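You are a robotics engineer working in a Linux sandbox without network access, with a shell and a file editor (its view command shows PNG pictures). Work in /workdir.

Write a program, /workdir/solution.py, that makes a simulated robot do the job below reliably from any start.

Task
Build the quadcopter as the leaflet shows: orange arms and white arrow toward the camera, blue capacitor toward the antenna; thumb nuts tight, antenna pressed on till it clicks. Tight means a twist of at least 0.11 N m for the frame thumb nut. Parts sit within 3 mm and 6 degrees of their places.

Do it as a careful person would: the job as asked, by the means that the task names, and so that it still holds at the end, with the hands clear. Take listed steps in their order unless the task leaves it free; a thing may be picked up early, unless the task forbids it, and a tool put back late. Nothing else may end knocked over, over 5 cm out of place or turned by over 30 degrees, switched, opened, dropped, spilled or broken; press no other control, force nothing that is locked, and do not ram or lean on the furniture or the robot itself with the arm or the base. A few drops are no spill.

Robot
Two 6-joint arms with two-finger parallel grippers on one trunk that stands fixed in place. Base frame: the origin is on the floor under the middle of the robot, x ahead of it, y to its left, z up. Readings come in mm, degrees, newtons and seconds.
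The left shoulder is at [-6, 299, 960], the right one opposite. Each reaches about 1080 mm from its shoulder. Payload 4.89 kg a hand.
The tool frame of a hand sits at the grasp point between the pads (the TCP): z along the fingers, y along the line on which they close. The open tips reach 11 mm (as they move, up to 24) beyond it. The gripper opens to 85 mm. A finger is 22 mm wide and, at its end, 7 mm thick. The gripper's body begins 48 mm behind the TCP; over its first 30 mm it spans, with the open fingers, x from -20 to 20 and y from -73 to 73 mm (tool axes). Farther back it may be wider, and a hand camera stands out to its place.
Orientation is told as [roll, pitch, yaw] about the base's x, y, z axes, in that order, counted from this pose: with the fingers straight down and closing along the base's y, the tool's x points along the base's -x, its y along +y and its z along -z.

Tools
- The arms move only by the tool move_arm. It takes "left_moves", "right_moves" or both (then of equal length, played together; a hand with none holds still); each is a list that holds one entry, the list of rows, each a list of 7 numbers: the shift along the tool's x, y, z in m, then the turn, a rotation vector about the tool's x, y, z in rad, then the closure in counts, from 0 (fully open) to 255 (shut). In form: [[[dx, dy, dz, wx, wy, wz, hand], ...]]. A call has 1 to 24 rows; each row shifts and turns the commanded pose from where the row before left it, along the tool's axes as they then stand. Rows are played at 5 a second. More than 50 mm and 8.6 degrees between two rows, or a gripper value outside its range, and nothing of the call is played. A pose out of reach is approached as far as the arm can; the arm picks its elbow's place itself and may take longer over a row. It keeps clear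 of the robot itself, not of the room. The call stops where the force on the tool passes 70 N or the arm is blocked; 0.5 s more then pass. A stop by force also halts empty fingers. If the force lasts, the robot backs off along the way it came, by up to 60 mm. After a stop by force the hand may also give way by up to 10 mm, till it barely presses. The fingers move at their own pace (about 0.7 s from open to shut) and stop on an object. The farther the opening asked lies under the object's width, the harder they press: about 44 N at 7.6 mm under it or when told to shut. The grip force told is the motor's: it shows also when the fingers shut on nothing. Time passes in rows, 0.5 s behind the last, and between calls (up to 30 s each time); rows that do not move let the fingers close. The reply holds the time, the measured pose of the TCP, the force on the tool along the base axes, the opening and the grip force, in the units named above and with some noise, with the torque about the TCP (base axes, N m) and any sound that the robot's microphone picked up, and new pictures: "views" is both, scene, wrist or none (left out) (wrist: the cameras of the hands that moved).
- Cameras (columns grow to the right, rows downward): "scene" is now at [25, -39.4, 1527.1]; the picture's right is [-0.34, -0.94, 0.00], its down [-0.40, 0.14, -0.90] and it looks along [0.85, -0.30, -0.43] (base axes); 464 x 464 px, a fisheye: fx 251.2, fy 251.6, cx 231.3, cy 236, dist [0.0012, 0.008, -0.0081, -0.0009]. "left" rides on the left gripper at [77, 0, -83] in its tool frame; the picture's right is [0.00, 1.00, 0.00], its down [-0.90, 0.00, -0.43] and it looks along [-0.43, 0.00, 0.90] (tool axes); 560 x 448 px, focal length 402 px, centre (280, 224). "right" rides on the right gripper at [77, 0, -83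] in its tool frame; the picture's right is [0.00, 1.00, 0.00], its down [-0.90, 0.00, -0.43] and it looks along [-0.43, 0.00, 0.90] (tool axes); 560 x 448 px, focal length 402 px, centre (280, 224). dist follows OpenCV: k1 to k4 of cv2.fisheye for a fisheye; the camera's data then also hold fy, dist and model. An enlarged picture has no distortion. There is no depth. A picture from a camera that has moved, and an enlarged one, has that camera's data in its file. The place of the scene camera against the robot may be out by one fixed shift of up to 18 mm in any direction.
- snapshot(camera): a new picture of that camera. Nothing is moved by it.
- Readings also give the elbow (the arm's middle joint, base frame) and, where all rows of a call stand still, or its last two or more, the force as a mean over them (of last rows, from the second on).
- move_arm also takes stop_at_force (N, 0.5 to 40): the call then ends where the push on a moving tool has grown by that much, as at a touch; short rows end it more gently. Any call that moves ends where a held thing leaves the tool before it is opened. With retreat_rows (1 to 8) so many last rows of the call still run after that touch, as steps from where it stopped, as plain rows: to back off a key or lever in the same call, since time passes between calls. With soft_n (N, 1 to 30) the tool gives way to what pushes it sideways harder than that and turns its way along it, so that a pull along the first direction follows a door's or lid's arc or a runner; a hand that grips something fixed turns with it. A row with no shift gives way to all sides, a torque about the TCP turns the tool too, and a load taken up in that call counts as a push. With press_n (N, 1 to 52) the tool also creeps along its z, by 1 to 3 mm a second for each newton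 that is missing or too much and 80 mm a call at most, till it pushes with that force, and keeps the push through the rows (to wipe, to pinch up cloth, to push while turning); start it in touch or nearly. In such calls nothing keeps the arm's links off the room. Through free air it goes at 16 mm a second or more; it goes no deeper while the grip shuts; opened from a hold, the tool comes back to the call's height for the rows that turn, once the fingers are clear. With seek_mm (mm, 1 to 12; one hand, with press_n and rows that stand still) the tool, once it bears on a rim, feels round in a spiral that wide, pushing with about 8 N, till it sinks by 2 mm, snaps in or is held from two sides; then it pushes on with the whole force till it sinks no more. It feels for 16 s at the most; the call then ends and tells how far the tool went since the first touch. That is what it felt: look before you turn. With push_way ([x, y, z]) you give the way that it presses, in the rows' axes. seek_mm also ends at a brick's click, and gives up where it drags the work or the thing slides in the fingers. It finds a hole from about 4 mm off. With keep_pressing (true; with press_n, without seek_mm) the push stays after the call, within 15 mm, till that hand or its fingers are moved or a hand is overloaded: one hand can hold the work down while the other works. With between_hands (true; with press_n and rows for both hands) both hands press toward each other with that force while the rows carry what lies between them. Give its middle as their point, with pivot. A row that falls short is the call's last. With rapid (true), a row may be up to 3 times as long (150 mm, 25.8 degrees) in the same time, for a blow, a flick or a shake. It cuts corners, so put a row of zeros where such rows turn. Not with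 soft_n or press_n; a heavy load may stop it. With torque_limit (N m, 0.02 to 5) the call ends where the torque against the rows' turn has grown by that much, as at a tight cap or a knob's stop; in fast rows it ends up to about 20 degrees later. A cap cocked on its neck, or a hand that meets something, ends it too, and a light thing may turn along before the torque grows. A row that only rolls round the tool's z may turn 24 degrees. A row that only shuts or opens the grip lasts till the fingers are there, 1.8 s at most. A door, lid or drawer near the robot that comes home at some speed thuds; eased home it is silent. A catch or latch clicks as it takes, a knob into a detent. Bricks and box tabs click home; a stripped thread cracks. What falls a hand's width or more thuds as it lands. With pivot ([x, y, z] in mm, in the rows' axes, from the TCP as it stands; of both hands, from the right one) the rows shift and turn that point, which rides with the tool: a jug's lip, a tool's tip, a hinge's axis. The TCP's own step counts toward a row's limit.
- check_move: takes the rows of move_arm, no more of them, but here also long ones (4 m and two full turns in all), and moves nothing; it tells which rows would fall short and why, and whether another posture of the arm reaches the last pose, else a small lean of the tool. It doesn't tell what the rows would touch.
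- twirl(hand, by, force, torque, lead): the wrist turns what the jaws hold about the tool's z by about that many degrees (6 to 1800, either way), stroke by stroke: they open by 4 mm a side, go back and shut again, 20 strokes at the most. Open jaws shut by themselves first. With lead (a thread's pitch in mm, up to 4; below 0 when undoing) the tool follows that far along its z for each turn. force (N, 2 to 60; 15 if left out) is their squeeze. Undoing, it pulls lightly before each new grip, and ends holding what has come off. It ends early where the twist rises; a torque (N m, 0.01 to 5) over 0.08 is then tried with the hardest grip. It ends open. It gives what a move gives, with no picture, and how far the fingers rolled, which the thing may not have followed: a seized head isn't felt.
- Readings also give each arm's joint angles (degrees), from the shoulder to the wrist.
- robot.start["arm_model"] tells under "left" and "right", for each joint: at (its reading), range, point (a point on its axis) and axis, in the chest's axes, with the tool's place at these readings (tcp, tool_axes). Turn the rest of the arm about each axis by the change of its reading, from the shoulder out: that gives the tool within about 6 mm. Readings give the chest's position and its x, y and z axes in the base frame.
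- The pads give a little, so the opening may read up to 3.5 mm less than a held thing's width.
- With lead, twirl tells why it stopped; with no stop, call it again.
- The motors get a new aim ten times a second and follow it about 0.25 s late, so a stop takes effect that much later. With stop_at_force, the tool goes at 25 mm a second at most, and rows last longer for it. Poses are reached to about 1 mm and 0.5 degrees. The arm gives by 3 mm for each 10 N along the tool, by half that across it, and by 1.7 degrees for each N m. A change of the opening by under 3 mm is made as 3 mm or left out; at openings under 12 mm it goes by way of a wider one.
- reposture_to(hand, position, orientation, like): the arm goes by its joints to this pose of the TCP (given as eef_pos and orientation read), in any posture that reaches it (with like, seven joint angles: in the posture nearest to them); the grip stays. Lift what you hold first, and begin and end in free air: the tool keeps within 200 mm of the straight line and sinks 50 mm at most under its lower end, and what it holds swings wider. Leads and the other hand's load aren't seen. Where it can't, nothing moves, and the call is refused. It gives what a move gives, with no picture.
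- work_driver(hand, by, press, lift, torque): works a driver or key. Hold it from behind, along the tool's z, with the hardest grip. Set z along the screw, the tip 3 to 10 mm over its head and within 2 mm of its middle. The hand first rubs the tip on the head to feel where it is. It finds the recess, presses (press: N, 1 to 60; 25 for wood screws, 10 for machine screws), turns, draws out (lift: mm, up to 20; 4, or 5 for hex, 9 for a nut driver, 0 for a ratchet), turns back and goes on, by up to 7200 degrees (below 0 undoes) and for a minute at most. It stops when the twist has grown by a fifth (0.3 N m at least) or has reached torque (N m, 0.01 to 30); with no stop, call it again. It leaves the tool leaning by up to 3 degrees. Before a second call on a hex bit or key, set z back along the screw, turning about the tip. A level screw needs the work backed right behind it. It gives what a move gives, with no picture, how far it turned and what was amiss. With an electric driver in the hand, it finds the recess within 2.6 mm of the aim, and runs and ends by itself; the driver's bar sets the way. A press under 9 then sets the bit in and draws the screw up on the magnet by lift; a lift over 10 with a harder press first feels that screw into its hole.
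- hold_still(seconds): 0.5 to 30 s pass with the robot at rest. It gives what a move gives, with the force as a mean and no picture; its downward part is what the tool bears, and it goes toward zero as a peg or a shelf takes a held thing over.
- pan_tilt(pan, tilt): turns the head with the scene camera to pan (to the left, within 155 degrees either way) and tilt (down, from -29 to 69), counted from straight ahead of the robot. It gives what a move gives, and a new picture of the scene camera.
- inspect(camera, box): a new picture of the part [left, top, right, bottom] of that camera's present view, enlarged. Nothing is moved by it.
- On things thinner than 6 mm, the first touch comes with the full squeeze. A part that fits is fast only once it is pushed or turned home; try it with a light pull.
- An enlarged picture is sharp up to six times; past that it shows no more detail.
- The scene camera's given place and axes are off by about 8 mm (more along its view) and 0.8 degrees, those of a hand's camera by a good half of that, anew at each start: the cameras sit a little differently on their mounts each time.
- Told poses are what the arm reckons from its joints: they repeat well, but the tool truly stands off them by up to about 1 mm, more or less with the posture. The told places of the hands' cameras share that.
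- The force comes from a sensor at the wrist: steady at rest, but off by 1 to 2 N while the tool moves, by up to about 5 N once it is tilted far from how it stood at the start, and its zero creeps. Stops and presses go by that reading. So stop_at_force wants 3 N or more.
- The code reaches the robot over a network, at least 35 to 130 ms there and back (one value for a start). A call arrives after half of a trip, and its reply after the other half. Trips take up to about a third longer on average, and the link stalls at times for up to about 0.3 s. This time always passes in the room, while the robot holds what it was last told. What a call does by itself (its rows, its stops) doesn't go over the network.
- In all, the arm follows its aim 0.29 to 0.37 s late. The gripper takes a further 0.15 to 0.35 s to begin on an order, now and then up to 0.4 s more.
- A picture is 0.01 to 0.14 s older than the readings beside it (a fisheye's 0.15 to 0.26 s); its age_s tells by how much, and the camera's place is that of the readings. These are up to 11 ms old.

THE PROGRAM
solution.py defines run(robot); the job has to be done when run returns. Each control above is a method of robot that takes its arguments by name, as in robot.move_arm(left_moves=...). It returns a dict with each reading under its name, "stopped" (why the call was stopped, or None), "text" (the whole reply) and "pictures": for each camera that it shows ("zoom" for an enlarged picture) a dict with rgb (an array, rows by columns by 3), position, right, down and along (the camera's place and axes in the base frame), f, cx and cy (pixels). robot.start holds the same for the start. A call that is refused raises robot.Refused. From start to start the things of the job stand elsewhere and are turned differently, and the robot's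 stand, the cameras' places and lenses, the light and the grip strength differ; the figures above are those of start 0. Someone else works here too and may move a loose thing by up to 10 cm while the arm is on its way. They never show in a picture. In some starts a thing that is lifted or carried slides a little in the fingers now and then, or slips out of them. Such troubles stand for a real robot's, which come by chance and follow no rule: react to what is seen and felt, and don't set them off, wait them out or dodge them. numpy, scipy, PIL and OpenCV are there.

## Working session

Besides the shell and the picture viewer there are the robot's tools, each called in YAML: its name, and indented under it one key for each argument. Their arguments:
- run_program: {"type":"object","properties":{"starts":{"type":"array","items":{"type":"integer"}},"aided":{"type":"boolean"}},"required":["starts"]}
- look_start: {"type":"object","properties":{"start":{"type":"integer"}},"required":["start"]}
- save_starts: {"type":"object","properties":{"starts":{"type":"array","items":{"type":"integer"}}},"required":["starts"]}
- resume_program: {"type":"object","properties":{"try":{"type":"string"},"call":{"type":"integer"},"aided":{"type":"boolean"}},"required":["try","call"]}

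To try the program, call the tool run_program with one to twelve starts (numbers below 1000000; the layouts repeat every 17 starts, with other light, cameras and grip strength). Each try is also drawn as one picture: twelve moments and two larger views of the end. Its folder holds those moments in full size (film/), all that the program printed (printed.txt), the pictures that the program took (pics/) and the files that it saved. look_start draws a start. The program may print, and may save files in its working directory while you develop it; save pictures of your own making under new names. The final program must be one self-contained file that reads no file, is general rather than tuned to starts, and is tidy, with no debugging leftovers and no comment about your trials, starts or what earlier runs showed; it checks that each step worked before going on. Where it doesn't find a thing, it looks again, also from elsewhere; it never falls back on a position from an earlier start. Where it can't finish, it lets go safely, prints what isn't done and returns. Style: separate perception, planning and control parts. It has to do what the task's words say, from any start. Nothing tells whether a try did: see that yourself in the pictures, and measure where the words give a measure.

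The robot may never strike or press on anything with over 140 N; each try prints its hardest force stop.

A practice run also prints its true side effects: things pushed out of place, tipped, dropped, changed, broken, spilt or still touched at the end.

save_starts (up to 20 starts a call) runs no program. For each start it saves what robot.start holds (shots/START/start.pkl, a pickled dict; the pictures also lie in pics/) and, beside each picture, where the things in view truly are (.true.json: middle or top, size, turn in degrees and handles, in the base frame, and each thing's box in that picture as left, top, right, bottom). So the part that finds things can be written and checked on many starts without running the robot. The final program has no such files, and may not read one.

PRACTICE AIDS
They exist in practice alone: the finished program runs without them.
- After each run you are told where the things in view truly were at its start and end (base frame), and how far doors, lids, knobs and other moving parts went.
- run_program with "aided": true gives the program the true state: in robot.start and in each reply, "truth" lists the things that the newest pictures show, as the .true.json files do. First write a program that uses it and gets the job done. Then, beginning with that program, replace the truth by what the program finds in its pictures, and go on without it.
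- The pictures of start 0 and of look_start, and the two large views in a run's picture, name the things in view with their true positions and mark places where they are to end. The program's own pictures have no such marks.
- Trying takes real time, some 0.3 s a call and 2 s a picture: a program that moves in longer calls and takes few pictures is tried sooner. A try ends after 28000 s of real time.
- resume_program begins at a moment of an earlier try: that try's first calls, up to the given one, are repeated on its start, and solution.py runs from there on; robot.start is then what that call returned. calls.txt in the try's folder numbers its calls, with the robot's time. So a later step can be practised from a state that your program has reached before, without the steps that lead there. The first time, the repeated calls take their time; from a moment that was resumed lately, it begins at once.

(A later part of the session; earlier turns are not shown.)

```bash
cd /workdir && cat src/d_bench.py src/e_kinematics.py src/f_planning.py src/g_control.py
```

```text
@dataclass(eq=False)
class Part(Body):
    """A part of the kit. Its seat is its pose on the bottom plate, once it has been fitted."""
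    seat: np.ndarray = None

    @property
    def kind(self):
        return self.shape


class Bench:
    """What is known of the things on the bench."""

    def __init__(self):
        self.outline = None     # of the mat, as lines that have it on their negative side
        self.fixtures = []      # the trays and the leaflet
        self.loose = []
        self.fitted = []
        self.plate = None
        self.drone_shape = BOTTOM_PLATE

    def drone(self):
        return Body(self.drone_shape, self.plate.pose)

    def bodies(self, but=()):
        drone = [] if self.plate is None or self.plate in but else [self.drone()]
        return drone + [body for body in self.fixtures + self.loose if body not in but]

    def add_to_drone(self, part, seat):
        """From now on the part is seen as one with the bottom plate. Arms have too much play to steer by."""
        self.loose.remove(part)
        self.fitted.append(part)
        part.seat = seat
        steady = part.kind not in (ORANGE_ARM, TEAL_ARM)
        self.drone_shape = Shape(self.drone_shape.pieces + [piece.moved(seat, steady) for piece in part.pieces])

    def inset(self, points):
        """How far the points lie inside the mat's edge."""
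        return -(np.asarray(points)[..., :2] @ self.outline[:, :2].T + self.outline[:, 2]).max(-1)

    def floor(self, points):
        """The height of the mat, or of a tray's floor, under the points."""
        heights = np.full(np.shape(points)[:-1], TABLE_Z)
        for tray in (body for body in self.fixtures if body.shape is not LEAFLET):
            local = (np.asarray(points)[..., :2] - tray.pose[:2, 3]) @ tray.pose[:2, :2]
            heights = np.where((np.abs(local) < tray.shape.high[:2]).all(-1), TABLE_Z + TRAY_FLOOR, heights)
        return heights


# ======================================================================================================
# Planning
# ======================================================================================================

class Kinematics:
    """One arm as a chain of six joints, the last of which rolls the tool about its z axis."""

    ELBOW = 2
    SPAN = 920.0    # from the base to the wrist's centre, at most

    def __init__(self, model, chest):
        self.used = [i for i, (low, high) in enumerate(model["range"]) if high > low]
        self.rest = np.array(model["at"])[self.used]
        self.limits = np.array(model["range"])[self.used] + (4, -4)
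        self.limits[self.ELBOW, 0] = 24
        self.points = place(chest, np.array(model["point"])[self.used])
        self.axes = unit(np.array(model["axis"])[self.used] @ chest[:3, :3].T)
        self.tool = chest @ pose(model["tcp"], np.array(model["tool_axes"]).T)
        self.base = self.points[0]
        self.wrist = place(inverse(self.tool), self.points[4:5]) * UP

    def chain(self, angles):
        """For rows of joint angles: the tool's poses, and each joint's point and axis."""
        frames, points, axes = np.tile(np.eye(4), (len(angles), 1, 1)), [], []
        for point, axis, change in zip(self.points, self.axes, np.radians(angles - self.rest).T):
            points.append(frames[:, :3, :3] @ point + frames[:, :3, 3])
            axes.append(frames[:, :3, :3] @ axis)
            step = np.tile(np.eye(4), (len(angles), 1, 1))
            step[:, :3, :3] = from_vector(change[:, None] * axis)
            step[:, :3, 3] = point - step[:, :3, :3] @ point
            frames = frames @ step
        return frames @ self.tool, np.stack(points, 1), np.stack(axes, 1)

    def solve(self, targets):
        """The joint angles for each tool pose, and whether the arm reaches it with room to spare."""
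        targets = np.asarray(targets).reshape(-1, 4, 4)
        angles = np.tile(self.rest, (len(targets), 1))
        for _ in range(14):
            tools, points, axes = self.chain(angles)
            along = tools[:, None, :3, 2]
            miss = np.c_[targets[:, :3, 3] - tools[:, :3, 3], 300 * (targets[:, :3, 2] - tools[:, :3, 2])]
            effect = np.concatenate([np.cross(axes, tools[:, None, :3, 3] - points), 300 * np.cross(axes, along)], 2)
            step = np.linalg.solve(effect @ effect.transpose(0, 2, 1) + 30 * np.eye(6), effect @ miss[..., None])
            step = np.degrees(step[..., 0])
            angles += step / np.maximum(np.abs(step).max(1, keepdims=True) / 25, 1)
            angles[:, :5] = np.clip(angles[:, :5], *self.limits[:5].T)
        across = np.cross(tools[:, :3, 0], targets[:, :3, 0])
        roll = np.arctan2((across * axes[:, 5]).sum(1), (tools[:, :3, 0] * targets[:, :3, 0]).sum(1))
        angles[:, 5] = (angles[:, 5] + np.degrees(roll) + 180) % 360 - 180
        return angles, (np.linalg.norm(miss, axis=1) < 1) & (np.abs(angles[:, 5]) < self.limits[5, 1])

    def reaches(self, targets):
        return self.solve(targets)[1]

    def may_reach(self, targets):
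        """A quick test that lets through all that the arm reaches: is the wrist near enough?"""
        return np.linalg.norm(place_all(targets, self.wrist)[:, 0] - self.base, axis=1) < self.SPAN

    def route(self, start, goal):
        """Poses along the straight line from start to goal, turning the way that the joints allow."""
        first, last = self.solve([start, goal])[0]
        shares = np.linspace(0, 1, int(np.abs(last - first).max() / 30) + 2)[1:-1, None]
        rotations = self.chain(first + shares * (last - first))[0][:, :3, :3] if len(shares) else []
        positions = start[:3, 3] + shares * (goal[:3, 3] - start[:3, 3])
        return [pose(position, rotation) for position, rotation in zip(positions, rotations)] + [goal]


class Relief:
    """The heights of what stands on the bench, on a grid of 1 mm. Hands and parts come down from above."""

    CORNER = np.array([350.0, -1150.0])
    SIZE = np.array([1100, 1850])

    def __init__(self, bodies):
        self.heights = np.full(self.SIZE, TABLE_Z, np.float32)
        for body in bodies:
            points = place(body.pose, body.shape.skin)
            np.maximum.at(self.heights, self.cells(points), points[:, 2].astype(np.float32))
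        self.widened = {}

    def cells(self, points):
        cells = np.clip(np.rint(points[..., :2] - self.CORNER).astype(int), 0, self.SIZE - 1)
        return cells[..., 0], cells[..., 1]

    def widened_by(self, margin):
        if margin not in self.widened:
            outline = cv2.MORPH_ELLIPSE if margin < 7 else cv2.MORPH_RECT
            self.widened[margin] = cv2.dilate(self.heights, cv2.getStructuringElement(outline, (2 * margin + 1,) * 2))
        return self.widened[margin]

    def height(self, points, margin):
        """The top of whatever lies within the margin of each point, seen from above."""
        return self.widened_by(margin)[self.cells(points)]

    def gap(self, frames, points, margin):
        """For each frame, how far these points of it stay above everything."""
        world = place_all(frames, points)
        return (world[..., 2] - self.height(world, margin)).min(1)

    def room(self, points, above):
        """How far each point is, seen from above, from anything that is higher than that."""
        return cv2.distanceTransform(np.uint8(self.widened_by(2) <= above), cv2.DIST_L2, 5)[self.cells(points)]


@lru_cache(maxsize=None)
def hand_skin(width, play):
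    """Points on the pads as they close on this width from play mm a side, and on the rest of the hand."""
    pieces = hand_pieces(min(width + 2 * play, FULLY_OPEN), width)
    return (thinned(np.vstack([piece.surface(3.0) for piece in pieces[:2]]), 2.5),
            thinned(np.vstack([piece.surface(12.0) for piece in pieces[2:]]), 12.0))


GRIP_PLAYS = {5.0: 0.0, 2.5: 1.0}     # how far the pads stand off a part before they close, and the cost of each
RELEASE_PLAY = 2.5
LIFT = 70.0
RELAY_COST = 2.0


def tool_costs(kinematics, relief, tools, width, play):
    """What it costs for the hand to come down to each of these poses; infinite where it cannot."""
    pads, rest = hand_skin(width, play)
    costs = np.full(len(tools), np.inf)
    free = np.flatnonzero((-tools[:, 2, 2] > np.cos(np.radians(55))) & kinematics.may_reach(tools))
    gaps = relief.gap(tools[free], pads, 2)
    free, gaps = free[gaps > 0.5], gaps[gaps > 0.5]
    if len(free):
        angles, reached = kinematics.solve(tools[free])
        reached &= kinematics.reaches(shift(z=LIFT) @ tools[free]) & (relief.gap(tools[free], rest, 9) > 2)
        strain = (angles[:, 5] / 170) ** 2 * 0.6 + np.maximum(40 - angles[:, kinematics.ELBOW], 0) / 25
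        squeeze = np.maximum(1.5 - gaps, 0) + 1.2 * (relief.gap(tools[free], pads, 4) < 0.5)
        costs[free] = np.where(reached, strain + squeeze, np.inf)
    return costs


class Stances:
    """For each of some poses of a part and each of some grips: the cheapest way for a hand to stand there,
    with the part's pose turned so that the grip applies, and the play of the pads."""

    def __init__(self, hand, relief, kind, poses, grip_list, plays):
        self.grips = grip_list
        turned_poses = np.reshape(poses, (-1, 1, 4, 4)) @ kind.turns
        costs = np.full((len(turned_poses), len(grip_list), len(kind.turns), len(plays)), np.inf)
        for width, (n, (play, extra)) in itertools.product({g.width for g in grip_list}, enumerate(plays.items())):
            chosen = [k for k, grip in enumerate(grip_list) if grip.width == width]
            tools = turned_poses[:, None] @ np.array([grip_list[k].tool for k in chosen])[:, None]
            flat = tool_costs(hand.kinematics, relief, tools.reshape(-1, 4, 4), width, play)
            costs[..., n][:, chosen] = flat.reshape(tools.shape[:3]) + extra
        costs = costs.reshape(*costs.shape[:2], len(kind.turns) * len(plays))
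        turn_index, play_index = np.divmod(costs.argmin(2), len(plays))
        self.costs = costs.min(2)
        self.poses = turned_poses[np.arange(len(turned_poses))[:, None], turn_index]
        self.plays = np.array(list(plays))[play_index]

    def cheapest_grips(self, count=10):
        totals = self.costs[0] + [grip.cost for grip in self.grips]
        return [self.grips[k] for k in np.argsort(totals)[:count] if np.isfinite(totals[k])]


@dataclass
class Transfer:
    """One hand brings a part from start to goal without letting go. The grip applies to both poses."""
    cost: float
    hand: object
    part: Part
    grip: Grip
    play: float
    start: np.ndarray
    goal: np.ndarray
    final: bool = False     # whether the goal is the part's seat


class Planner:
    """Plans the moves of one part, among the other things as they now lie."""

    def __init__(self, bench, part):
        self.bench, self.part, self.kind = bench, part, part.kind
        self.relief = Relief(bench.bodies(but=[part]))

    def taking(self, hand, poses, grip_list):
        return Stances(hand, self.relief, self.kind, poses, grip_list, GRIP_PLAYS)

    def leaving(self, hand, poses, grip_list):
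        return Stances(hand, self.relief, self.kind, poses, grip_list, {RELEASE_PLAY: 0.0})

    def transfer(self, hand, taking, leaving, extra=0.0):
        """The cheapest transfer to any of the poses of leaving, each of which may have an extra cost."""
        totals = taking.costs + leaving.costs + [grip.cost for grip in taking.grips] + np.reshape(extra, (-1, 1))
        if not np.isfinite(totals).any():
            return None
        i, k = np.unravel_index(totals.argmin(), totals.shape)
        return Transfer(totals[i, k], hand, self.part, taking.grips[k], taking.plays[0, k], taking.poses[0, k],
                        leaving.poses[i, k])

    def direct(self, hand, goal, grip_list):
        return self.transfer(hand, self.taking(hand, self.part.pose, grip_list), self.leaving(hand, goal, grip_list))

    def free_spots(self, hands):
        """Places where the part can stand on a flat floor, away from the drone and within easy reach of these
        hands, the best first. Each is a set of poses with different headings, with a cost."""
        others = self.bench.bodies(but=[self.part]) + [Body(FINISHED_DRONE, self.bench.plate.pose)]
        relief = Relief(others)
        grid = np.mgrid[500:1100:15, -800:400:15].reshape(2, -1).T.astype(float)
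        reach = np.max([np.linalg.norm(grid - hand.kinematics.base[:2], axis=1) for hand in hands], axis=0)
        room = np.minimum(relief.room(grid, TABLE_Z + TRAY_FLOOR + 1), self.bench.inset(grid) - 15)
        costs = (np.maximum(reach - 800, 0) / 60 + np.linalg.norm(grid - self.part.centre[:2], axis=1) / 400
                 + np.maximum(35 - room, 0) / 20)
        rest = shift(*-place(self.kind.rests[0], self.kind.centre)[:2]) @ self.kind.rests[0]
        headings = np.array(ROUND[:1] if self.kind.round else ROUND) @ rest
        for k in (k for k in np.argsort(costs) if room[k] > 10):
            floor = self.bench.floor(grid[k])
            poses = shift(*grid[k], floor) @ headings
            points = place_all(poses, self.kind.rough_skin)
            free = (relief.height(points, 6).max(1) < floor + 1) & (self.bench.inset(points).min(1) > 15)
            if free.any():
                yield poses[free], costs[k]

    def aside(self, hand, helpers=(), onward=lambda poses: 0.0):
        """The cheapest transfer to a free spot. Onward gives the cost of going on from poses there."""
        grip_list = self.taking(hand, self.part.pose, self.kind.grips).cheapest_grips()
        if not grip_list:
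            return None
        taking, found = self.taking(hand, self.part.pose, grip_list), []
        for poses, cost in itertools.islice(self.free_spots([hand, *helpers]), 60):
            found.append(self.transfer(hand, taking, self.leaving(hand, poses, grip_list), cost + onward(poses)))
            if sum(map(bool, found)) >= 8:
                break
        return cheapest(found)

    def toward(self, fitter, helper, goal):
        """The next transfer on the part's way to its seat: straight there, or to a spot where the fitting hand
        can get a better grip on it."""
        fitting = [grip for grip in self.kind.grips if grip.fits]
        direct = self.direct(fitter, goal, fitting)
        seat_grips = self.leaving(fitter, goal, fitting).cheapest_grips()
        if direct:
            direct.final = True
        if not seat_grips or direct and direct.cost < RELAY_COST + 1.5:
            return direct
        seating = self.leaving(fitter, goal, seat_grips).costs + [grip.cost for grip in seat_grips]

        def onward(poses):
            return (self.taking(fitter, poses, seat_grips).costs + seating).min(1) + RELAY_COST

        return cheapest([direct, self.aside(fitter, (), onward), self.aside(helper, [fitter], onward)])


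def cheapest(transfers):
    return min(filter(None, transfers), key=lambda transfer: transfer.cost, default=None)


def building_sites(bench, kinematics):
    """Poses for the bottom plate at which the whole drone has room and is in easy reach, the best first."""
    outline = thinned(FINISHED_DRONE.rough_skin * (1, 1, 0), 12.0)
    seats = np.array([seat[:3, 3] for _, seat in LEAFLET_STEPS])
    grid = np.mgrid[600:1000:10, -450:0:10].reshape(2, -1).T
    poses = np.array([bench.plate.pose] + [shift(x, y, TABLE_Z) @ spin for x, y in grid for spin in ROUND])
    reach = np.linalg.norm(place_all(poses, seats)[..., :2] - kinematics.base[:2], axis=2).max(1)
    points = place_all(poses, outline)
    room = np.minimum(Relief(bench.fixtures).room(points, TABLE_Z + 1), bench.inset(points)).min(1)
    blocked = Relief(bench.loose).room(points, TABLE_Z + 1).min(1)
    costs = np.maximum(reach - 740, 0) / 40 + np.maximum(30 - room, 0) / 6 + np.clip(25 - blocked, 0, 20) / 6
    costs += np.abs((heading(poses) - heading(bench.plate.pose) + 180) % 360 - 180) / 180
    costs[0] -= 1.0
    return [poses[k] for k in np.argsort(costs) if room[k] > 6]


# ======================================================================================================
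# Control
# ======================================================================================================

MAX_ROWS = 24
SHUT = 255


class Trouble(Exception):
    """A step did not go as planned."""


class Hand:
    """One arm with its gripper and its camera."""

    def __init__(self, robot, side):
        self.robot, self.side = robot, side
        chest = pose(robot.start["chest position"], np.array(robot.start["chest axes"]).T)
        self.kinematics = Kinematics(robot.start["arm_model"][side], chest)
        self.eye = Eye()
        self.offset = np.zeros(3)   # of the tool as the camera's data tell it, from the tool's own reading
        self.read(robot.start)
        self.aim = self.pose
        self.closure = 0

    def read(self, reply):
        rotation = Rotation.from_euler("xyz", reply[f"{self.side}_orientation"], degrees=True).as_matrix()
        self.pose = pose(self.offset + reply[f"{self.side}_eef_pos"], rotation) @ FINGERS_DOWN
        self.opening = reply[f"{self.side}_gripper_width"]
        self.force = np.array(reply[f"{self.side}_force"])
        self.reply = reply
        return reply

    def row(self, step):
        return [*map(float, step[:3, 3] / 1000), *map(float, to_vector(step)), self.closure]

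    def play(self, rows, **options):
        """Plays the rows; tells why they were cut short, or None."""
        for first in range(0, len(rows), MAX_ROWS):
            moves = {f"{self.side}_moves": [rows[first:first + MAX_ROWS]]}
            reply = self.read(self.robot.move_arm(**moves, **options))
            if reply["stopped"]:
                self.aim = self.pose
                return reply["stopped"]
        return None

    def follow(self, waypoints, stride=45.0, pause=0, **options):
        """Moves through the poses in rows no longer than stride; tells why it stopped, or None."""
        rows, previous = [], self.aim
        for waypoint in waypoints:
            count = int(max(distance(previous, waypoint) / stride, angle_between(previous, waypoint) / 8)) + 1
            poses = [blend(previous, waypoint, k / count) for k in range(count + 1)]
            rows += [self.row(inverse(a) @ b) for a, b in zip(poses, poses[1:])]
            previous = waypoint
        self.aim = previous
        stopped = self.play(rows + [self.row(np.eye(4))] * pause, **options)
        if distance(self.aim, self.pose) > 4 or angle_between(self.aim, self.pose) > 2:
            self.wait()
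            if distance(self.aim, self.pose) > 4 or angle_between(self.aim, self.pose) > 2:
                self.aim = self.pose
                return stopped or "the arm fell short"
        return stopped

    def move(self, waypoints, stride=45.0):
        """Moves through free air and comes to rest. The next move makes up for most of what this one missed."""
        stopped = self.follow(waypoints, stride, pause=2)
        if stopped:
            raise Trouble(f"the {self.side} arm was stopped: {stopped}")
        self.aim = blend(self.aim, self.pose, 0.6)

    def line_up(self, goal, point, tolerance=0.45):
        """Comes down to the goal again and again, till this point of the tool stands right above its place.
        The joints stick too much for small sideways steps."""
        for attempt in range(6):
            self.move([raised(goal, 2), goal])
            miss = (place(self.pose, point) - place(goal, point))[:2]
            if np.linalg.norm(miss) < tolerance:
                break
        log("   lined up", attempt, miss.round(2))  #dev

    def feel(self, goal, stride, force):
        """Moves toward the goal till something is touched; tells whether something was."""
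        return self.follow([goal], stride, stop_at_force=force) is not None

    def wait(self, seconds=0.5):
        self.read(self.robot.hold_still(seconds=seconds))

    def set_opening(self, opening):
        self.closure = int(np.clip(round(SHUT * (1 - opening / FULLY_OPEN)), 0, SHUT))
        self.play([self.row(np.eye(4))])

    def body(self):
        return Body(Shape(hand_pieces(self.opening)[:4]), self.pose)

    def view_from(self, picture):
        """Makes a view of the picture, and brings the tool's pose in line with the camera's told place."""
        view = View(picture, self.eye, None)
        gap = view.told[:3, 3] - (self.pose @ CAMERA_MOUNT)[:3, 3]
        self.offset, self.pose, self.aim = self.offset + gap, shift(*gap) @ self.pose, shift(*gap) @ self.aim
        view.hand = self.body()
        view.call, view.opening = self.robot.n, self.opening  #dev
        return view

    def wide_view(self):
        return self.view_from(self.robot.snapshot(camera=self.side)["pictures"][self.side])

    def close_view(self, points, border=10):
        """An enlarged picture of the part of the camera's view that holds these points."""
        local = place(inverse(self.pose @ CAMERA_MOUNT @ self.eye.error), points)
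        pixels = np.clip(PICTURE / 2 + FOCAL * local[:, :2] / np.maximum(local[:, 2:], 1), 0, PICTURE)
        low, high = pixels.min(0) - border, pixels.max(0) + border
        size = PICTURE * np.clip(((high - low) / PICTURE).max(), 0.2, 1.0)
        corner = np.clip((low + high - size) / 2, 0, PICTURE - size)
        window = [int(round(value)) for value in (*corner, *(corner + size))]
        return self.view_from(self.robot.inspect(camera=self.side, box=window)["pictures"]["zoom"])
```

```bash
cd /workdir && cat src/h_job.py dev/devtools.py dev/x1.py dev/x3.py dev/t16.py dev/draw.py dev/m.py
```

```text
# ======================================================================================================
# The job
# ======================================================================================================

PARKED = {"left": shift(500, 420, 1020) @ FINGERS_DOWN, "right": shift(500, -520, 1020) @ FINGERS_DOWN}
CLEAR_HEIGHT = TABLE_Z + 98     # above the tallest thing on the bench
HOVER = 4.0


@dataclass
class Load:
    """A part in a hand."""
    part: Part
    grip: Grip
    in_hand: np.ndarray     # the part's pose in the tool frame

    def tool_for(self, part_pose):
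        return part_pose @ inverse(self.in_hand)


class Job:

    def __init__(self, robot):
        self.robot = robot
        self.left, self.right = Hand(robot, "left"), Hand(robot, "right")
        self.bench = Bench()
        DEV['job'] = self  #dev

    def travel(self, hand, goal, load=None):
        """Goes up, across and down to the goal, with the other hand out of the way."""
        other = self.left if hand is self.right else self.right
        if distance(other.pose, PARKED[other.side]) > 10:
            self.cross(other, PARKED[other.side])
        self.cross(hand, goal, load)

    @staticmethod
    def cross(hand, goal, load=None):
        points = [piece.vertices for piece in hand_pieces(hand.opening)]
        points = np.vstack(points + ([place(load.in_hand, load.part.shape.vertices)] if load else []))
        start, end = (raised(frame, max(0.0, CLEAR_HEIGHT - place(frame, points)[:, 2].min()))
                      for frame in (hand.aim, goal))
        hand.move([start, *hand.kinematics.route(start, end), goal])

    def take(self, transfer):
        hand, grip, part = transfer.hand, transfer.grip, transfer.part
        part.pose = transfer.start
        others = self.bench.bodies(but=[part])
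        tool = part.pose @ grip.tool
        asides = [raised(tool, LIFT) @ shift(y=y) for y in (50, -50, 0)]
        self.travel(hand, asides[int(np.argmax(hand.kinematics.reaches(asides)))])
        hand.set_opening(FULLY_OPEN)
        views = [hand.close_view(part.vertices(), 60)]
        reseed(part)  #dev
        small = part.kind in (NUT, STANDOFF, ANTENNA)
        tilts = (3, 3) if part.kind is CLAMP_PLATE else (0.1, 3) if part.kind in (ORANGE_ARM, TEAL_ARM) else (0.1, 0.1)
        firmness = belief((4, 4, 2 if part.kind.perch else 0.2), (*tilts, 1 if small else 5), part.pose)
        part.pose = fit_body(part, views, firmness, (3, 1.5, 0.8), others).pose
        hand.move([raised(part.pose @ grip.tool, 55)])
        views.append(hand.close_view(part.vertices()))
        fit = fit_body(part, views, firmness, (1.5, 0.8, 0.5), others)
        part.pose = fit.pose
        log("take", part.kind.name, fmt(fit.pose), fit.support, fit.length, "grip", fmte(inverse(FINGERS_DOWN) @ grip.tool), transfer.cost)  #dev
        show("take", views, [part], others)  #dev
        hand.set_opening(grip.width + 2 * transfer.play)
        tool = part.pose @ grip.tool
        touched = hand.feel(tool, 5, 4)
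        log(" down", touched, fmte(inverse(tool) @ hand.pose), hand.force)  #dev
        hand.set_opening(0)
        log(" shut", hand.opening, fmte(inverse(tool) @ hand.pose), hand.force)  #dev
        in_hand = inverse(hand.pose) @ part.pose
        in_hand[1, 3] = inverse(grip.tool)[1, 3]
        load = Load(part, grip, in_hand)
        hand.move([raised(hand.aim, 30)], 15)
        self.measure_load(hand, load)
        return load

    def measure_load(self, hand, load):
        part = load.part
        part.pose = hand.pose @ load.in_hand
        view = hand.close_view(part.vertices())
        fit = fit_body(part, [view], belief((0.7, 0.4, 0.4), (0.5, 0.2 if part.kind.round else 1.5, 0.5), hand.pose), (1.5, 0.8, 0.5))
        part.pose = fit.pose
        before = load.in_hand
        load.in_hand = inverse(hand.pose) @ fit.pose
        log(" held", hand.opening, fmte(load.in_hand @ inverse(before)), (load.in_hand[:3, 3] - before[:3, 3]).round(2), DEV['swell'].round(2), fit.support, fit.length, hand.force)  #dev
        show("held", [view], [part], hand=True)  #dev

    def let_go(self, hand, load):
        load.part.pose = hand.pose @ load.in_hand
        hand.set_opening(load.grip.width + 2 * RELEASE_PLAY)
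        hand.move([raised(hand.aim, 25)], 10)

    def set_down(self, hand, load, goal):
        tool = load.tool_for(goal)
        self.travel(hand, raised(tool, 12), load)
        hand.move([raised(tool, 3)])
        touched = hand.feel(raised(tool, -3), 1, 3)
        log(" set", touched, fmte(inverse(tool) @ hand.pose), hand.force)  #dev
        self.let_go(hand, load)

    def measure_drone(self, hand, load=None):
        bench = self.bench
        view = hand.close_view(place(bench.plate.pose, BOTTOM_PLATE.vertices))
        held = [load.part.at(hand.pose @ load.in_hand)] if load else []
        fit = fit_body(bench.drone(), [view], belief((4, 4, 0.3), (0.1, 0.1, 4)), (4, 2, 1, 0.5), held)
        log(" drone", fmt(fit.pose), fmte(inverse(bench.plate.pose) @ fit.pose), fit.support, fit.length)  #dev
        bench.plate.pose = fit.pose
        show("drone", [view], [bench.drone()], held)  #dev

    def insert(self, load, seat):
        hand, bench, part = self.right, self.bench, load.part
        slide = part.kind.slide

        def tool_at(height):
            return raised(load.tool_for(levelled(bench.plate.pose) @ seat), height)

        above = max(slide + HOVER, STUD_TOP + 8 - seat[2, 3]) + 25
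        asides = [tool_at(above) @ shift(y=y) for y in (65, -65, 0)]
        self.travel(hand, asides[int(np.argmax(hand.kinematics.reaches(asides)))], load)
        self.measure_drone(hand, load)
        hand.move([tool_at(above), tool_at(slide + 8)], 25)
        for height in (3,):
            hand.move([tool_at(slide + height)])
            target = place(bench.plate.pose @ seat, part.shape.vertices)
            view = hand.close_view(np.vstack([part.at(hand.pose @ load.in_hand).vertices(), target]), 50)
            part.pose = hand.pose @ load.in_hand
            drone, held = fit_bodies([bench.drone(), part], [view], [belief((0.5, 0.5, 0.2), (0.1, 0.1, 0.3)),
                                     belief((0.5, 0.3, 0.3), (0.3, 0.1 if part.kind.round else 0.7, 0.3), hand.pose)], (1.2, 0.7, 0.5))
            log(" hover drone", fmte(inverse(bench.plate.pose) @ drone.pose), drone.support, drone.length, "part", fmte(inverse(hand.pose) @ held.pose @ inverse(load.in_hand)), held.support, held.length)  #dev
            bench.plate.pose, load.in_hand = drone.pose, inverse(hand.pose) @ held.pose
            log("   miss", fmte(inverse(raised(bench.plate.pose @ seat, slide + height)) @ held.pose), hand.offset.round(2))  #dev
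            show("hover", [view], [bench.drone(), part.at(held.pose)])  #dev
        hand.line_up(tool_at(slide + 1.5), load.in_hand[:3, 3])
        log("   miss", fmte(inverse(raised(bench.plate.pose @ seat, slide + 1.5)) @ hand.pose @ load.in_hand))  #dev
        for height, stride in ((slide - 3, 1), (2.5, 3), (-4, 1)):
            touched = hand.feel(tool_at(height), stride, 5)
            log(" feel", height, touched, "at", hand.pose[2, 3] - tool_at(0)[2, 3], fmte(inverse(bench.plate.pose @ seat) @ hand.pose @ load.in_hand), hand.force)  #dev
            if touched:
                break
        return hand.pose[2, 3] - tool_at(0)[2, 3]


# ---------------- development tools ----------------
import time as _time, pickle as _pickle
DEV={'n':0,'save':True,'t0':_time.time(),'robot':None}
def fmt(T): return '(%.2f %.2f %.2f y%.2f l%.2f)'%(*T[:3,3],heading(T),lean(T))
def fmte(E): return '[%.2f %.2f %.2f | %.2f %.2f %.2f]'%(*E[:3,3],*np.degrees(to_vector(E)))
def log(*a):
    r=DEV['robot']; print('#%d'%(r.n if r else 0),*[('%.2f'%x if isinstance(x,(float,np.floating)) else x) for x in a],flush=True)
def overlay(view,bodies,others=(),scale=1,reach=1.0,hand=False,gamma=0.75):
    im=(255*(np.clip(view.rgb,0,255)/255)**gamma).astype(np.uint8)
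    im=cv2.resize(im,None,fx=scale,fy=scale,interpolation=cv2.INTER_CUBIC)
    P=lambda p:tuple(int(round(x)) for x in ((p+0.5)*scale-0.5)*16)
    for b in bodies:
        c=expected_contour(view,b,[o for o in list(bodies)+list(others) if o is not b],spacing=4)
        if not len(c.points): continue
        t,f,cl=find_edges(view,b.pose,c,reach); m,_,_,ps=edge_terms(view,b.pose,c,t)
        for p,ff,mm,s in zip(view.project(place(b.pose,c.points)),f,m,ps):
            col=(255,0,255) if not ff else ((0,255,0) if abs(mm)<2.5*np.hypot(.12,.4*s) else (255,255,0))
            cv2.circle(im,P(p),14,col,-1,cv2.LINE_AA,4)
    if hand:
        for pc in view.hand.pieces:
            h=cv2.convexHull(np.clip(view.project(place(view.hand.pose,pc.vertices))*scale,-2e4,2e4).astype(np.int32)); cv2.polylines(im,[h],True,(0,255,255),1)
    return im
def show(tag,views,bodies,others=(),hand=False):
    if not DEV['save']: return
    r=DEV['robot']
    desc=lambda b:(getattr(b.shape,'name',None) or ('drone',[(q.kind.name,q.seat) for q in DEV['job'].bench.fitted]),b.pose)
    _pickle.dump(dict(tag=tag,n=r.n,views=[(v.call,v.told,v.eye.error,v.eye.gains,v.hand.pose,v.opening) for v in views],bodies=[desc(b) for b in bodies],others=[desc(b) for b in others]),r.g); r.g.flush()
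    for i,v in enumerate(views):
        cv2.imwrite('o%04d_%s%d.jpg'%(r.n if r else 0,tag,i),overlay(v,bodies,others,hand=hand)[::-1,::-1,::-1])
class Spy:
    def __init__(s,robot):
        s.r=robot; s.start=robot.start; s.Refused=robot.Refused; s.n=0; DEV['robot']=s; s.f=open('replies.pkl','wb'); s.truth={}; s.g=open('shows.pkl','wb'); s.keep('start',{},robot.start)
    def keep(s,name,kw,r):
        r=dict(r); r['pictures']={k:{**p,'rgb':cv2.imencode('.png',p['rgb'])[1]} for k,p in (r.get('pictures') or {}).items()}
        _pickle.dump((name,kw,r),s.f); s.f.flush()
    def __getattr__(s,name):
        def call(**kw):
            r=getattr(s.r,name)(**kw); s.n+=1; s.keep(name,kw,r); s.truth=r.get('truth') or s.truth; return r
        return call
NAMES={'bottom plate':BOTTOM_PLATE,'orange motor arm':ORANGE_ARM,'teal motor arm':TEAL_ARM,'standoff':STANDOFF,'clamp plate':CLAMP_PLATE,'speed controller board':SPEED_CONTROLLER,'flight controller board':FLIGHT_CONTROLLER,'nose camera':NOSE_CAMERA,'top plate':TOP_PLATE,'frame thumb nut':NUT,'tail antenna':ANTENNA}
def reseed(part):
    c=[t for t in DEV['robot'].truth if NAMES.get(t['name']) is part.kind]
    t=min(c,key=lambda t:np.linalg.norm(np.array(t['centre'])-part.centre)); k=part.kind
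    log('  truth',t['centre'],t['yaw'],t['tilt'],'was',part.centre.round(1))
    if np.linalg.norm(np.array(t['centre'])-part.centre)>5: log('MOVED!'); part.pose=shift(*t['centre'])@turn('z',heading(part.pose) if k.round else t['yaw'])@shift(*-k.centre)
TR=[('bottom plate',908,-248,767,100),('orange motor arm',727,145,763,55),('standoff',761,-511,758,0),('orange motor arm',883,-1,769,-91),('standoff',860,-616,758,0),('teal motor arm',833,0,769,-91),('standoff',736,-604,754,0),('teal motor arm',933,-2,769,-91),('standoff',802,-575,758,0),('clamp plate',781,-703,770,-147),('speed controller board',885,-487,749,-90),('nose camera',811,126,757,-91),('top plate',866,-691,755,-2),('frame thumb nut',791,-475,750,0),('frame thumb nut',897,-588,750,0),('tail antenna',897,129,780,0),('flight controller board',943,-493,748,-90),('frame thumb nut',1038,-538,746,0),('frame thumb nut',985,-580,746,0)]
def setup(job):
    b=job.bench
    job.right.eye.error=pose((0.95,-3.05,10.27),from_vector(np.radians([-0.093,-0.463,0.185]))); job.right.eye.gains=np.array([78/118/.735,1,97/118/.787])
    job.left.eye.error=pose((-1.4,-0.45,-5.6),from_vector(np.radians([-0.125,0.23,0]))); job.left.eye.gains=np.array([78/118/.62,1,97/118/.86])
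    b.fixtures=[Body(ARM_TRAY,shift(851,37.5,740)@turn('z',-.83)),Body(PLATE_TRAY,shift(861.5,-585.3,740))]
    for n,x,y,z,w in TR:
        k=NAMES[n]; p=Part(k,shift(x,y,z)@turn('z',w)@shift(*-k.centre))
        if k is BOTTOM_PLATE: b.plate=p
        else: b.loose.append(p)
KN={k.name:k for k in NAMES.values()}
def dump(job,step):
    b=job.bench
    _pickle.dump(dict(loose=[(q.kind.name,q.pose) for q in b.loose],fitted=[(q.kind.name,q.seat) for q in b.fitted],plate=b.plate.pose,call=DEV['robot'].n,closure=[job.left.closure,job.right.closure]),open('state%02d.pkl'%step,'wb'))
def restore(job,f):
    d=_pickle.loads(STATE); b=job.bench; b.plate.pose=d['plate']; b.loose=[Part(KN[n],T) for n,T in d['loose']]
    for n,S in d['fitted']:
        p=Part(KN[n],S); b.loose.append(p); b.add_to_drone(p,S)
    job.left.closure,job.right.closure=d['closure']
def run(robot):
    robot=Spy(robot); job=Job(robot); setup(job); b=job.bench; R=job.right
    b.outline=np.array([[-1,0,700],[1,0,-1400],[0,1,-280],[0,-1,-850.]]); b.fixtures.append(Body(LEAFLET,shift(1135,-231,740)@turn('z',9)@shift(-96.5)))
    restore(job,None)
    for step,(kind,seat) in enumerate(LEAFLET_STEPS[:14]):
        if step<len(b.fitted): continue
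        dump(job,step); log('=== step',step,kind.name)
        while True:
            t0=_time.time()
            t=cheapest([Planner(b,p).toward(R,job.left,b.plate.pose@seat) for p in b.loose if p.kind is kind])
            log('plan',t.hand.side,t.final,t.cost,fmt(t.start),fmt(t.goal),_time.time()-t0)
            load=job.take(t)
            if t.final: break
            job.set_down(t.hand,load,t.goal)
        seat=inverse(b.plate.pose)@t.goal
        h=job.insert(load,seat)
        if kind is NUT: _pickle.dump((load.in_hand,seat,b.plate.pose),open('nut.pkl','wb')); return
        if h>2.5: log('FAILED'); return
        job.let_go(R,load); b.add_to_drone(t.part,seat)
def run(robot):
    robot=Spy(robot); R=Hand(robot,'right'); R.closure=177
    def st(tag,pic=False):
        R.wait(0.6); r=R.reply; t=''
        if pic:
            q=robot.inspect(camera='right',box=[180,220,380,380]); t=[(t['centre'],t['yaw']) for t in q['truth'] if 'nut' in t['name'] or 'bottom' in t['name']]
        log(tag,r['right_eef_pos'],r['right_orientation'][2],r['right_mean force'],r['right_wrist_torque'],r['right_gripper_width'],t)
    st('open'); R.move([raised(R.aim,-2)]); st('open'); R.set_opening(0); st('shut',True)
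    for i in range(22):
        s=R.play([R.row(turn('z',1))]*3,press_n=12,keep_pressing=True); 
        if s or 'sound' in R.reply['text']: log(s,R.reply['text'][-200:])
        st('turn',i%3==2)
    R.set_opening(26); st('open',True)
from draw import *
exec(open('/workdir/dev/state_in.py').read()); exec(open('/workdir/dev/x1.py').read())
import pickle as _pickle
class Rb: start=pickle.load(open('/workdir/shots/0/start.pkl','rb'))
job=Job(Rb); setup(job); b=job.bench
b.outline=np.array([[-1,0,700],[1,0,-1400],[0,1,-280],[0,-1,-850.]]); b.fixtures.append(Body(LEAFLET,shift(1135,-231,740)@turn('z',9)@shift(-96.5)))
t0=time.time(); s=building_sites(b,job.right.kinematics); print(time.time()-t0,[fmt(x) for x in s[:3]])
restore(job,None)
for step,(kind,seat) in enumerate(LEAFLET_STEPS):
    if step<len(b.fitted): continue
    while True:
        t0=time.time()
        t=cheapest([Planner(b,p).toward(job.right,job.left,b.plate.pose@seat) for p in b.loose if p.kind is kind])
        print(kind.name,t.hand.side,t.final,round(t.cost,1),fmt(t.start),fmt(t.goal),fmte(inverse(FINGERS_DOWN)@t.grip.tool),t.play,round(time.time()-t0,1))
        t.part.pose=t.goal
        if t.final: break
    b.add_to_drone(t.part,inverse(b.plate.pose)@t.goal)
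import numpy as np,cv2,pickle,glob,time,json
from lib import *
DEV['save']=False
def tile(ims,out,cols=3,rot=True):
    ims=[i[::-1,::-1] if rot else i for i in ims]
    h=max(i.shape[0] for i in ims); w=max(i.shape[1] for i in ims); cols=min(cols,len(ims))
    W=np.zeros((h*((len(ims)+cols-1)//cols),w*cols,3),np.uint8)
    for k,i in enumerate(ims): W[k//cols*h:k//cols*h+i.shape[0],k%cols*w:k%cols*w+i.shape[1]]=i
    cv2.imwrite(out,W[...,::-1])
DOWN=FINGERS_DOWN
def toolpose(p,o): return pose(p,Rotation.from_euler('xyz',o,degrees=True).as_matrix())@DOWN
def replies(run,pics=True):
    f=open(glob.glob('/workdir/runs/%s*/replies.pkl'%run)[0],'rb'); out=[]
    while True:
        try: n,kw,r=pickle.load(f)
        except Exception: return out
        if pics:
            for p in r['pictures'].values(): p['rgb']=cv2.imdecode(p['rgb'],1)
        out.append((n,kw,r))
import sys,glob,cv2,numpy as np
# m.py run cols scale patterns...
d=glob.glob('/workdir/runs/%s*'%sys.argv[1])[0]; cols=int(sys.argv[2]); sc=float(sys.argv[3])
fs=[f for p in sys.argv[4:] for f in sorted(glob.glob(d+'/'+p))]
ims=[]
for f in fs:
    i=cv2.imread(f)
    if f.endswith('png') and 'scene' not in f and 'film' not in f: i=i[::-1,::-1].copy()
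    i=cv2.resize(i,None,fx=sc,fy=sc,interpolation=cv2.INTER_AREA); cv2.putText(i,f.split('/')[-1][:-4],(3,14),0,0.5,(0,255,255),1); ims.append(i)
h=max(i.shape[0] for i in ims); w=max(i.shape[1] for i in ims); cols=min(cols,len(ims))
W=np.zeros((h*((len(ims)+cols-1)//cols),w*cols,3),np.uint8)
for k,i in enumerate(ims): W[k//cols*h:k//cols*h+i.shape[0],k%cols*w:k%cols*w+i.shape[1]]=i
cv2.imwrite('/workdir/pics/a.png',W); print(len(ims),W.shape)
```

```bash
cd /workdir && ls runs runs/004_start0 runs/004_start0/pics | head -100; cat runs/004_start0/truth.json | head -c 1500; echo; cat runs/004_start0/calls.txt | cut -c1-150
```

```text
runs:
002_start0
003_start0
004_start0
004_start1
004_start2
004_start3
004_start4
004_start5
004_start6
004_start7
004_start8
005_start10
005_start11
005_start12
005_start13
005_start14
005_start15
005_start16
005_start9
006_start0
007_start0
008_start0
009_start0
010_start0
011_start0
012_start0
013_start0
014_start0
015_start0

runs/004_start0:
calls.txt
film
film.png
pics
printed.txt
solution.py
truth.json

runs/004_start0/pics:
000_left.json
000_left.png
000_right.json
000_right.png
000_scene.json
000_scene.png
001_left.json
001_left.png
002_right.json
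002_right.png
003_zoom.json
003_zoom.png
004_zoom.json
004_zoom.png
005_zoom.json
005_zoom.png
007_zoom.json
007_zoom.png
008_zoom.json
008_zoom.png
009_zoom.json
009_zoom.png
010_zoom.json
010_zoom.png
011_zoom.json
011_zoom.png
013_right.json
013_right.png
013_scene.json
013_scene.png
[{"name": "bottom plate", "centre": [908.0, -248.0, 767.0], "size": [171.0, 58.0, 55.0], "yaw": 100.0, "tilt": 0, "foot_top_z": [740.0, 795.0]}, {"name": "orange motor arm", "centre": [727.0, 145.0, 763.0], "size": [140.0, 28.0, 49.0], "yaw": 55.0, "tilt": 3, "foot_top_z": [735.0, 791.0]}, {"name": "standoff", "centre": [761.0, -511.0, 758.0], "size": [10.0, 10.0, 28.0], "yaw": 23.0, "tilt": 0, "foot_top_z": [744.0, 772.0]}, {"name": "orange motor arm", "centre": [883.0, -1.0, 769.0], "size": [140.0, 28.0, 49.0], "yaw": -91.0, "tilt": 0, "foot_top_z": [744.0, 793.0]}, {"name": "standoff", "centre": [860.0, -616.0, 758.0], "size": [10.0, 10.0, 28.0], "yaw": 143.0, "tilt": 0, "foot_top_z": [744.0, 772.0]}, {"name": "teal motor arm", "centre": [833.0, 0.0, 769.0], "size": [140.0, 28.0, 49.0], "yaw": -91.0, "tilt": 0, "foot_top_z": [744.0, 793.0]}, {"name": "standoff", "centre": [736.0, -604.0, 754.0], "size": [10.0, 10.0, 28.0], "yaw": 167.0, "tilt": 0, "foot_top_z": [740.0, 768.0]}, {"name": "teal motor arm", "centre": [933.0, -2.0, 769.0], "size": [140.0, 28.0, 49.0], "yaw": -91.0, "tilt": 0, "foot_top_z": [744.0, 793.0]}, {"name": "standoff", "centre": [802.0, -575.0, 758.0], "size": [10.0, 10.0, 28.0], "yaw": 1.0, "tilt": 0, "foot_top_z": [744.0, 772.0]}, {"name": "clamp plate", "centre": [781.0, -703.0, 770.0], "size": [82.0, 58.0, 24.0], "yaw": -147.0, "tilt": 5, "foot_top_z": [754.0, 786.0]}, {"name": "speed controller board", "centre": [885.0, -487.0, 749.0], "size": [59
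1 2.0 s move_arm
2 4.7 s move_arm
3 4.8 s inspect
4 5.0 s inspect
5 5.0 s inspect
6 5.1 s inspect
7 5.2 s inspect
8 5.3 s inspect
9 5.5 s inspect
10 5.5 s inspect
11 8.1 s move_arm
12 10.5 s move_arm
```

View /workdir/start0/pics/000_scene.png

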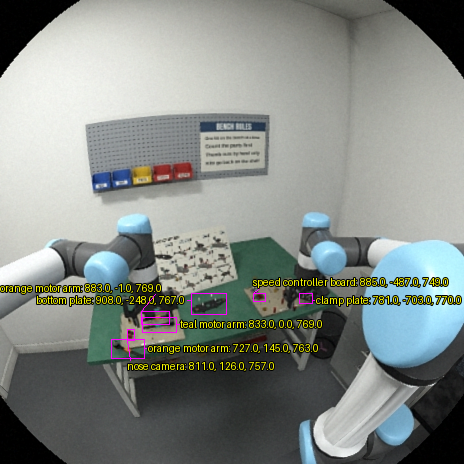

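```bash
cd /workdir && cat runs/004_start0/solution.py | tail -40; python3 dev/m.py 004_start0 3 1 'pics/001_left.png' 'pics/002_right.png' 'pics/013_right.png' 'pics/003_zoom.png' 'pics/007_zoom.png' 'pics/008_zoom.png'; cat runs/004_start0/pics/002_right.json
```

```text
        out=[];Rc=s.R
        for i in range(n):
            d=Rc.T@(p-s.p)/n/1000
            out.append([*map(float,d),*map(float,rv/n),int(g)])
            Rc=Rc@Rot.from_rotvec(rv/n).as_matrix()
        return out
    def go(s,p,o,grip=None,step=45,**kw):
        p=np.array(p,float); R=ori2R(o) if np.shape(o)==(3,) else o
        rows=s.rows(p,R,grip,step)
        if grip is not None: s.grip=grip
        for i in range(0,len(rows),24):
            k=dict(kw)
            if i+24<len(rows): k.pop('views',None)
            r=s.r.move_arm(**{s.side+'_moves':[rows[i:i+24]]},**k)
        s.p=p; s.R=R; s.last=r
        if r['stopped']:
            print('STOPPED',r['stopped']); s.p=np.array(r[s.side+'_eef_pos'],float); s.R=ori2R(r[s.side+'_orientation'])
        return r
    def look(s,target,dist,tilt,yaw,**kw):
        # camera looks at target from dist, tilt = angle of view from straight down, toward yaw
        R=ori2R([0,-(tilt-25.5),yaw])
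        al=R@np.array([-0.43,0,0.903])
        p=np.array(target)-al*dist-R@np.array([77,0,-83.])
        return s.go(p,R,**kw)
def save(pic,name):
    Image.fromarray(pic['rgb']).save(name+'.png')
    pickle.dump(pic,open(name+'.pkl','wb'))
def run(robot):
    L=Arm(robot,'left'); R=Arm(robot,'right')
    T={}
    def note(r):
        for t in r.get('truth') or []: T[(t['name'],tuple(t['centre']))]=t
    note(robot.start)
    r=L.look([840,110,740],480,3,0,views='wrist'); note(r)
    r=R.look([840,-560,740],480,3,0,views='wrist'); note(r)
    for b in [[50,20,330,244],[230,20,510,244],[50,200,330,424],[230,200,510,424]]:
        note(robot.inspect(camera='left',box=b)); note(robot.inspect(camera='right',box=b))
    r=L.go([600,350,1100],[0,0,0])
    r=R.look([840,-240,740],480,3,0,views='both'); note(r)
    json.dump(list(T.values()),open('truth.json','w'))
6 (896, 1680, 3)
{"position": [750.9, -542.6, 1195.9], "right": [0.0023, 1.0, -0.0022], "down": [0.9923, -0.002, 0.1241], "along": [0.1241, -0.0024, -0.9923], "f": 401.5, "cx": 280.0, "cy": 224.0, "age_s": 0.126}
```

View /workdir/pics/a.png

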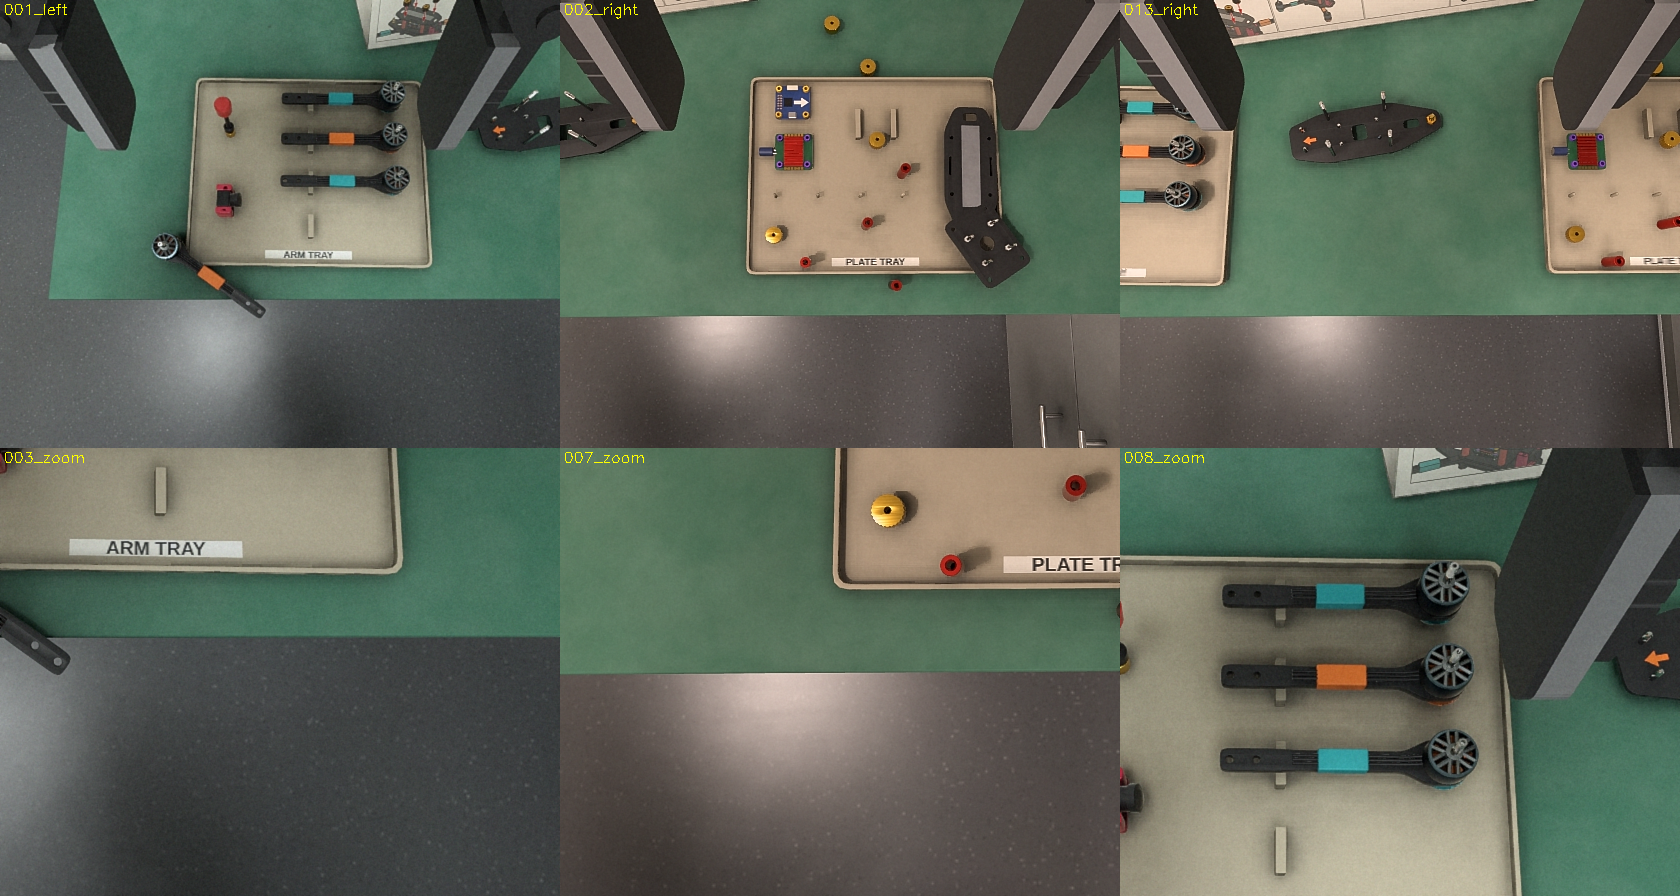

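```bash
cd /workdir && cat > dev/all17.py <<'E'
import sys,glob,cv2,numpy as np
name=sys.argv[1]; x0,x1,y0,y1=map(int,sys.argv[2:6]); cols=int(sys.argv[6])
ims=[]
for s in range(17):
    d=glob.glob('/workdir/runs/00[45]_start%d'%s)[0]
    i=cv2.imread(d+'/pics/'+name+'.png')[::-1,::-1][y0:y1,x0:x1].copy(); cv2.putText(i,str(s),(3,14),0,0.6,(0,255,255),2); ims.append(i)
h,w=ims[0].shape[:2]
W=np.zeros((h*((len(ims)+cols-1)//cols),w*cols,3),np.uint8)
for k,i in enumerate(ims): W[k//cols*h:k//cols*h+h,k%cols*w:k%cols*w+w]=i
cv2.imwrite(sys.argv[7],W)
E
python3 dev/all17.py 002_right 110 510 0 400 5 pics/a.png; python3 dev/all17.py 001_left 110 510 0 400 5 pics/b.png
```

```text
(no output)
```

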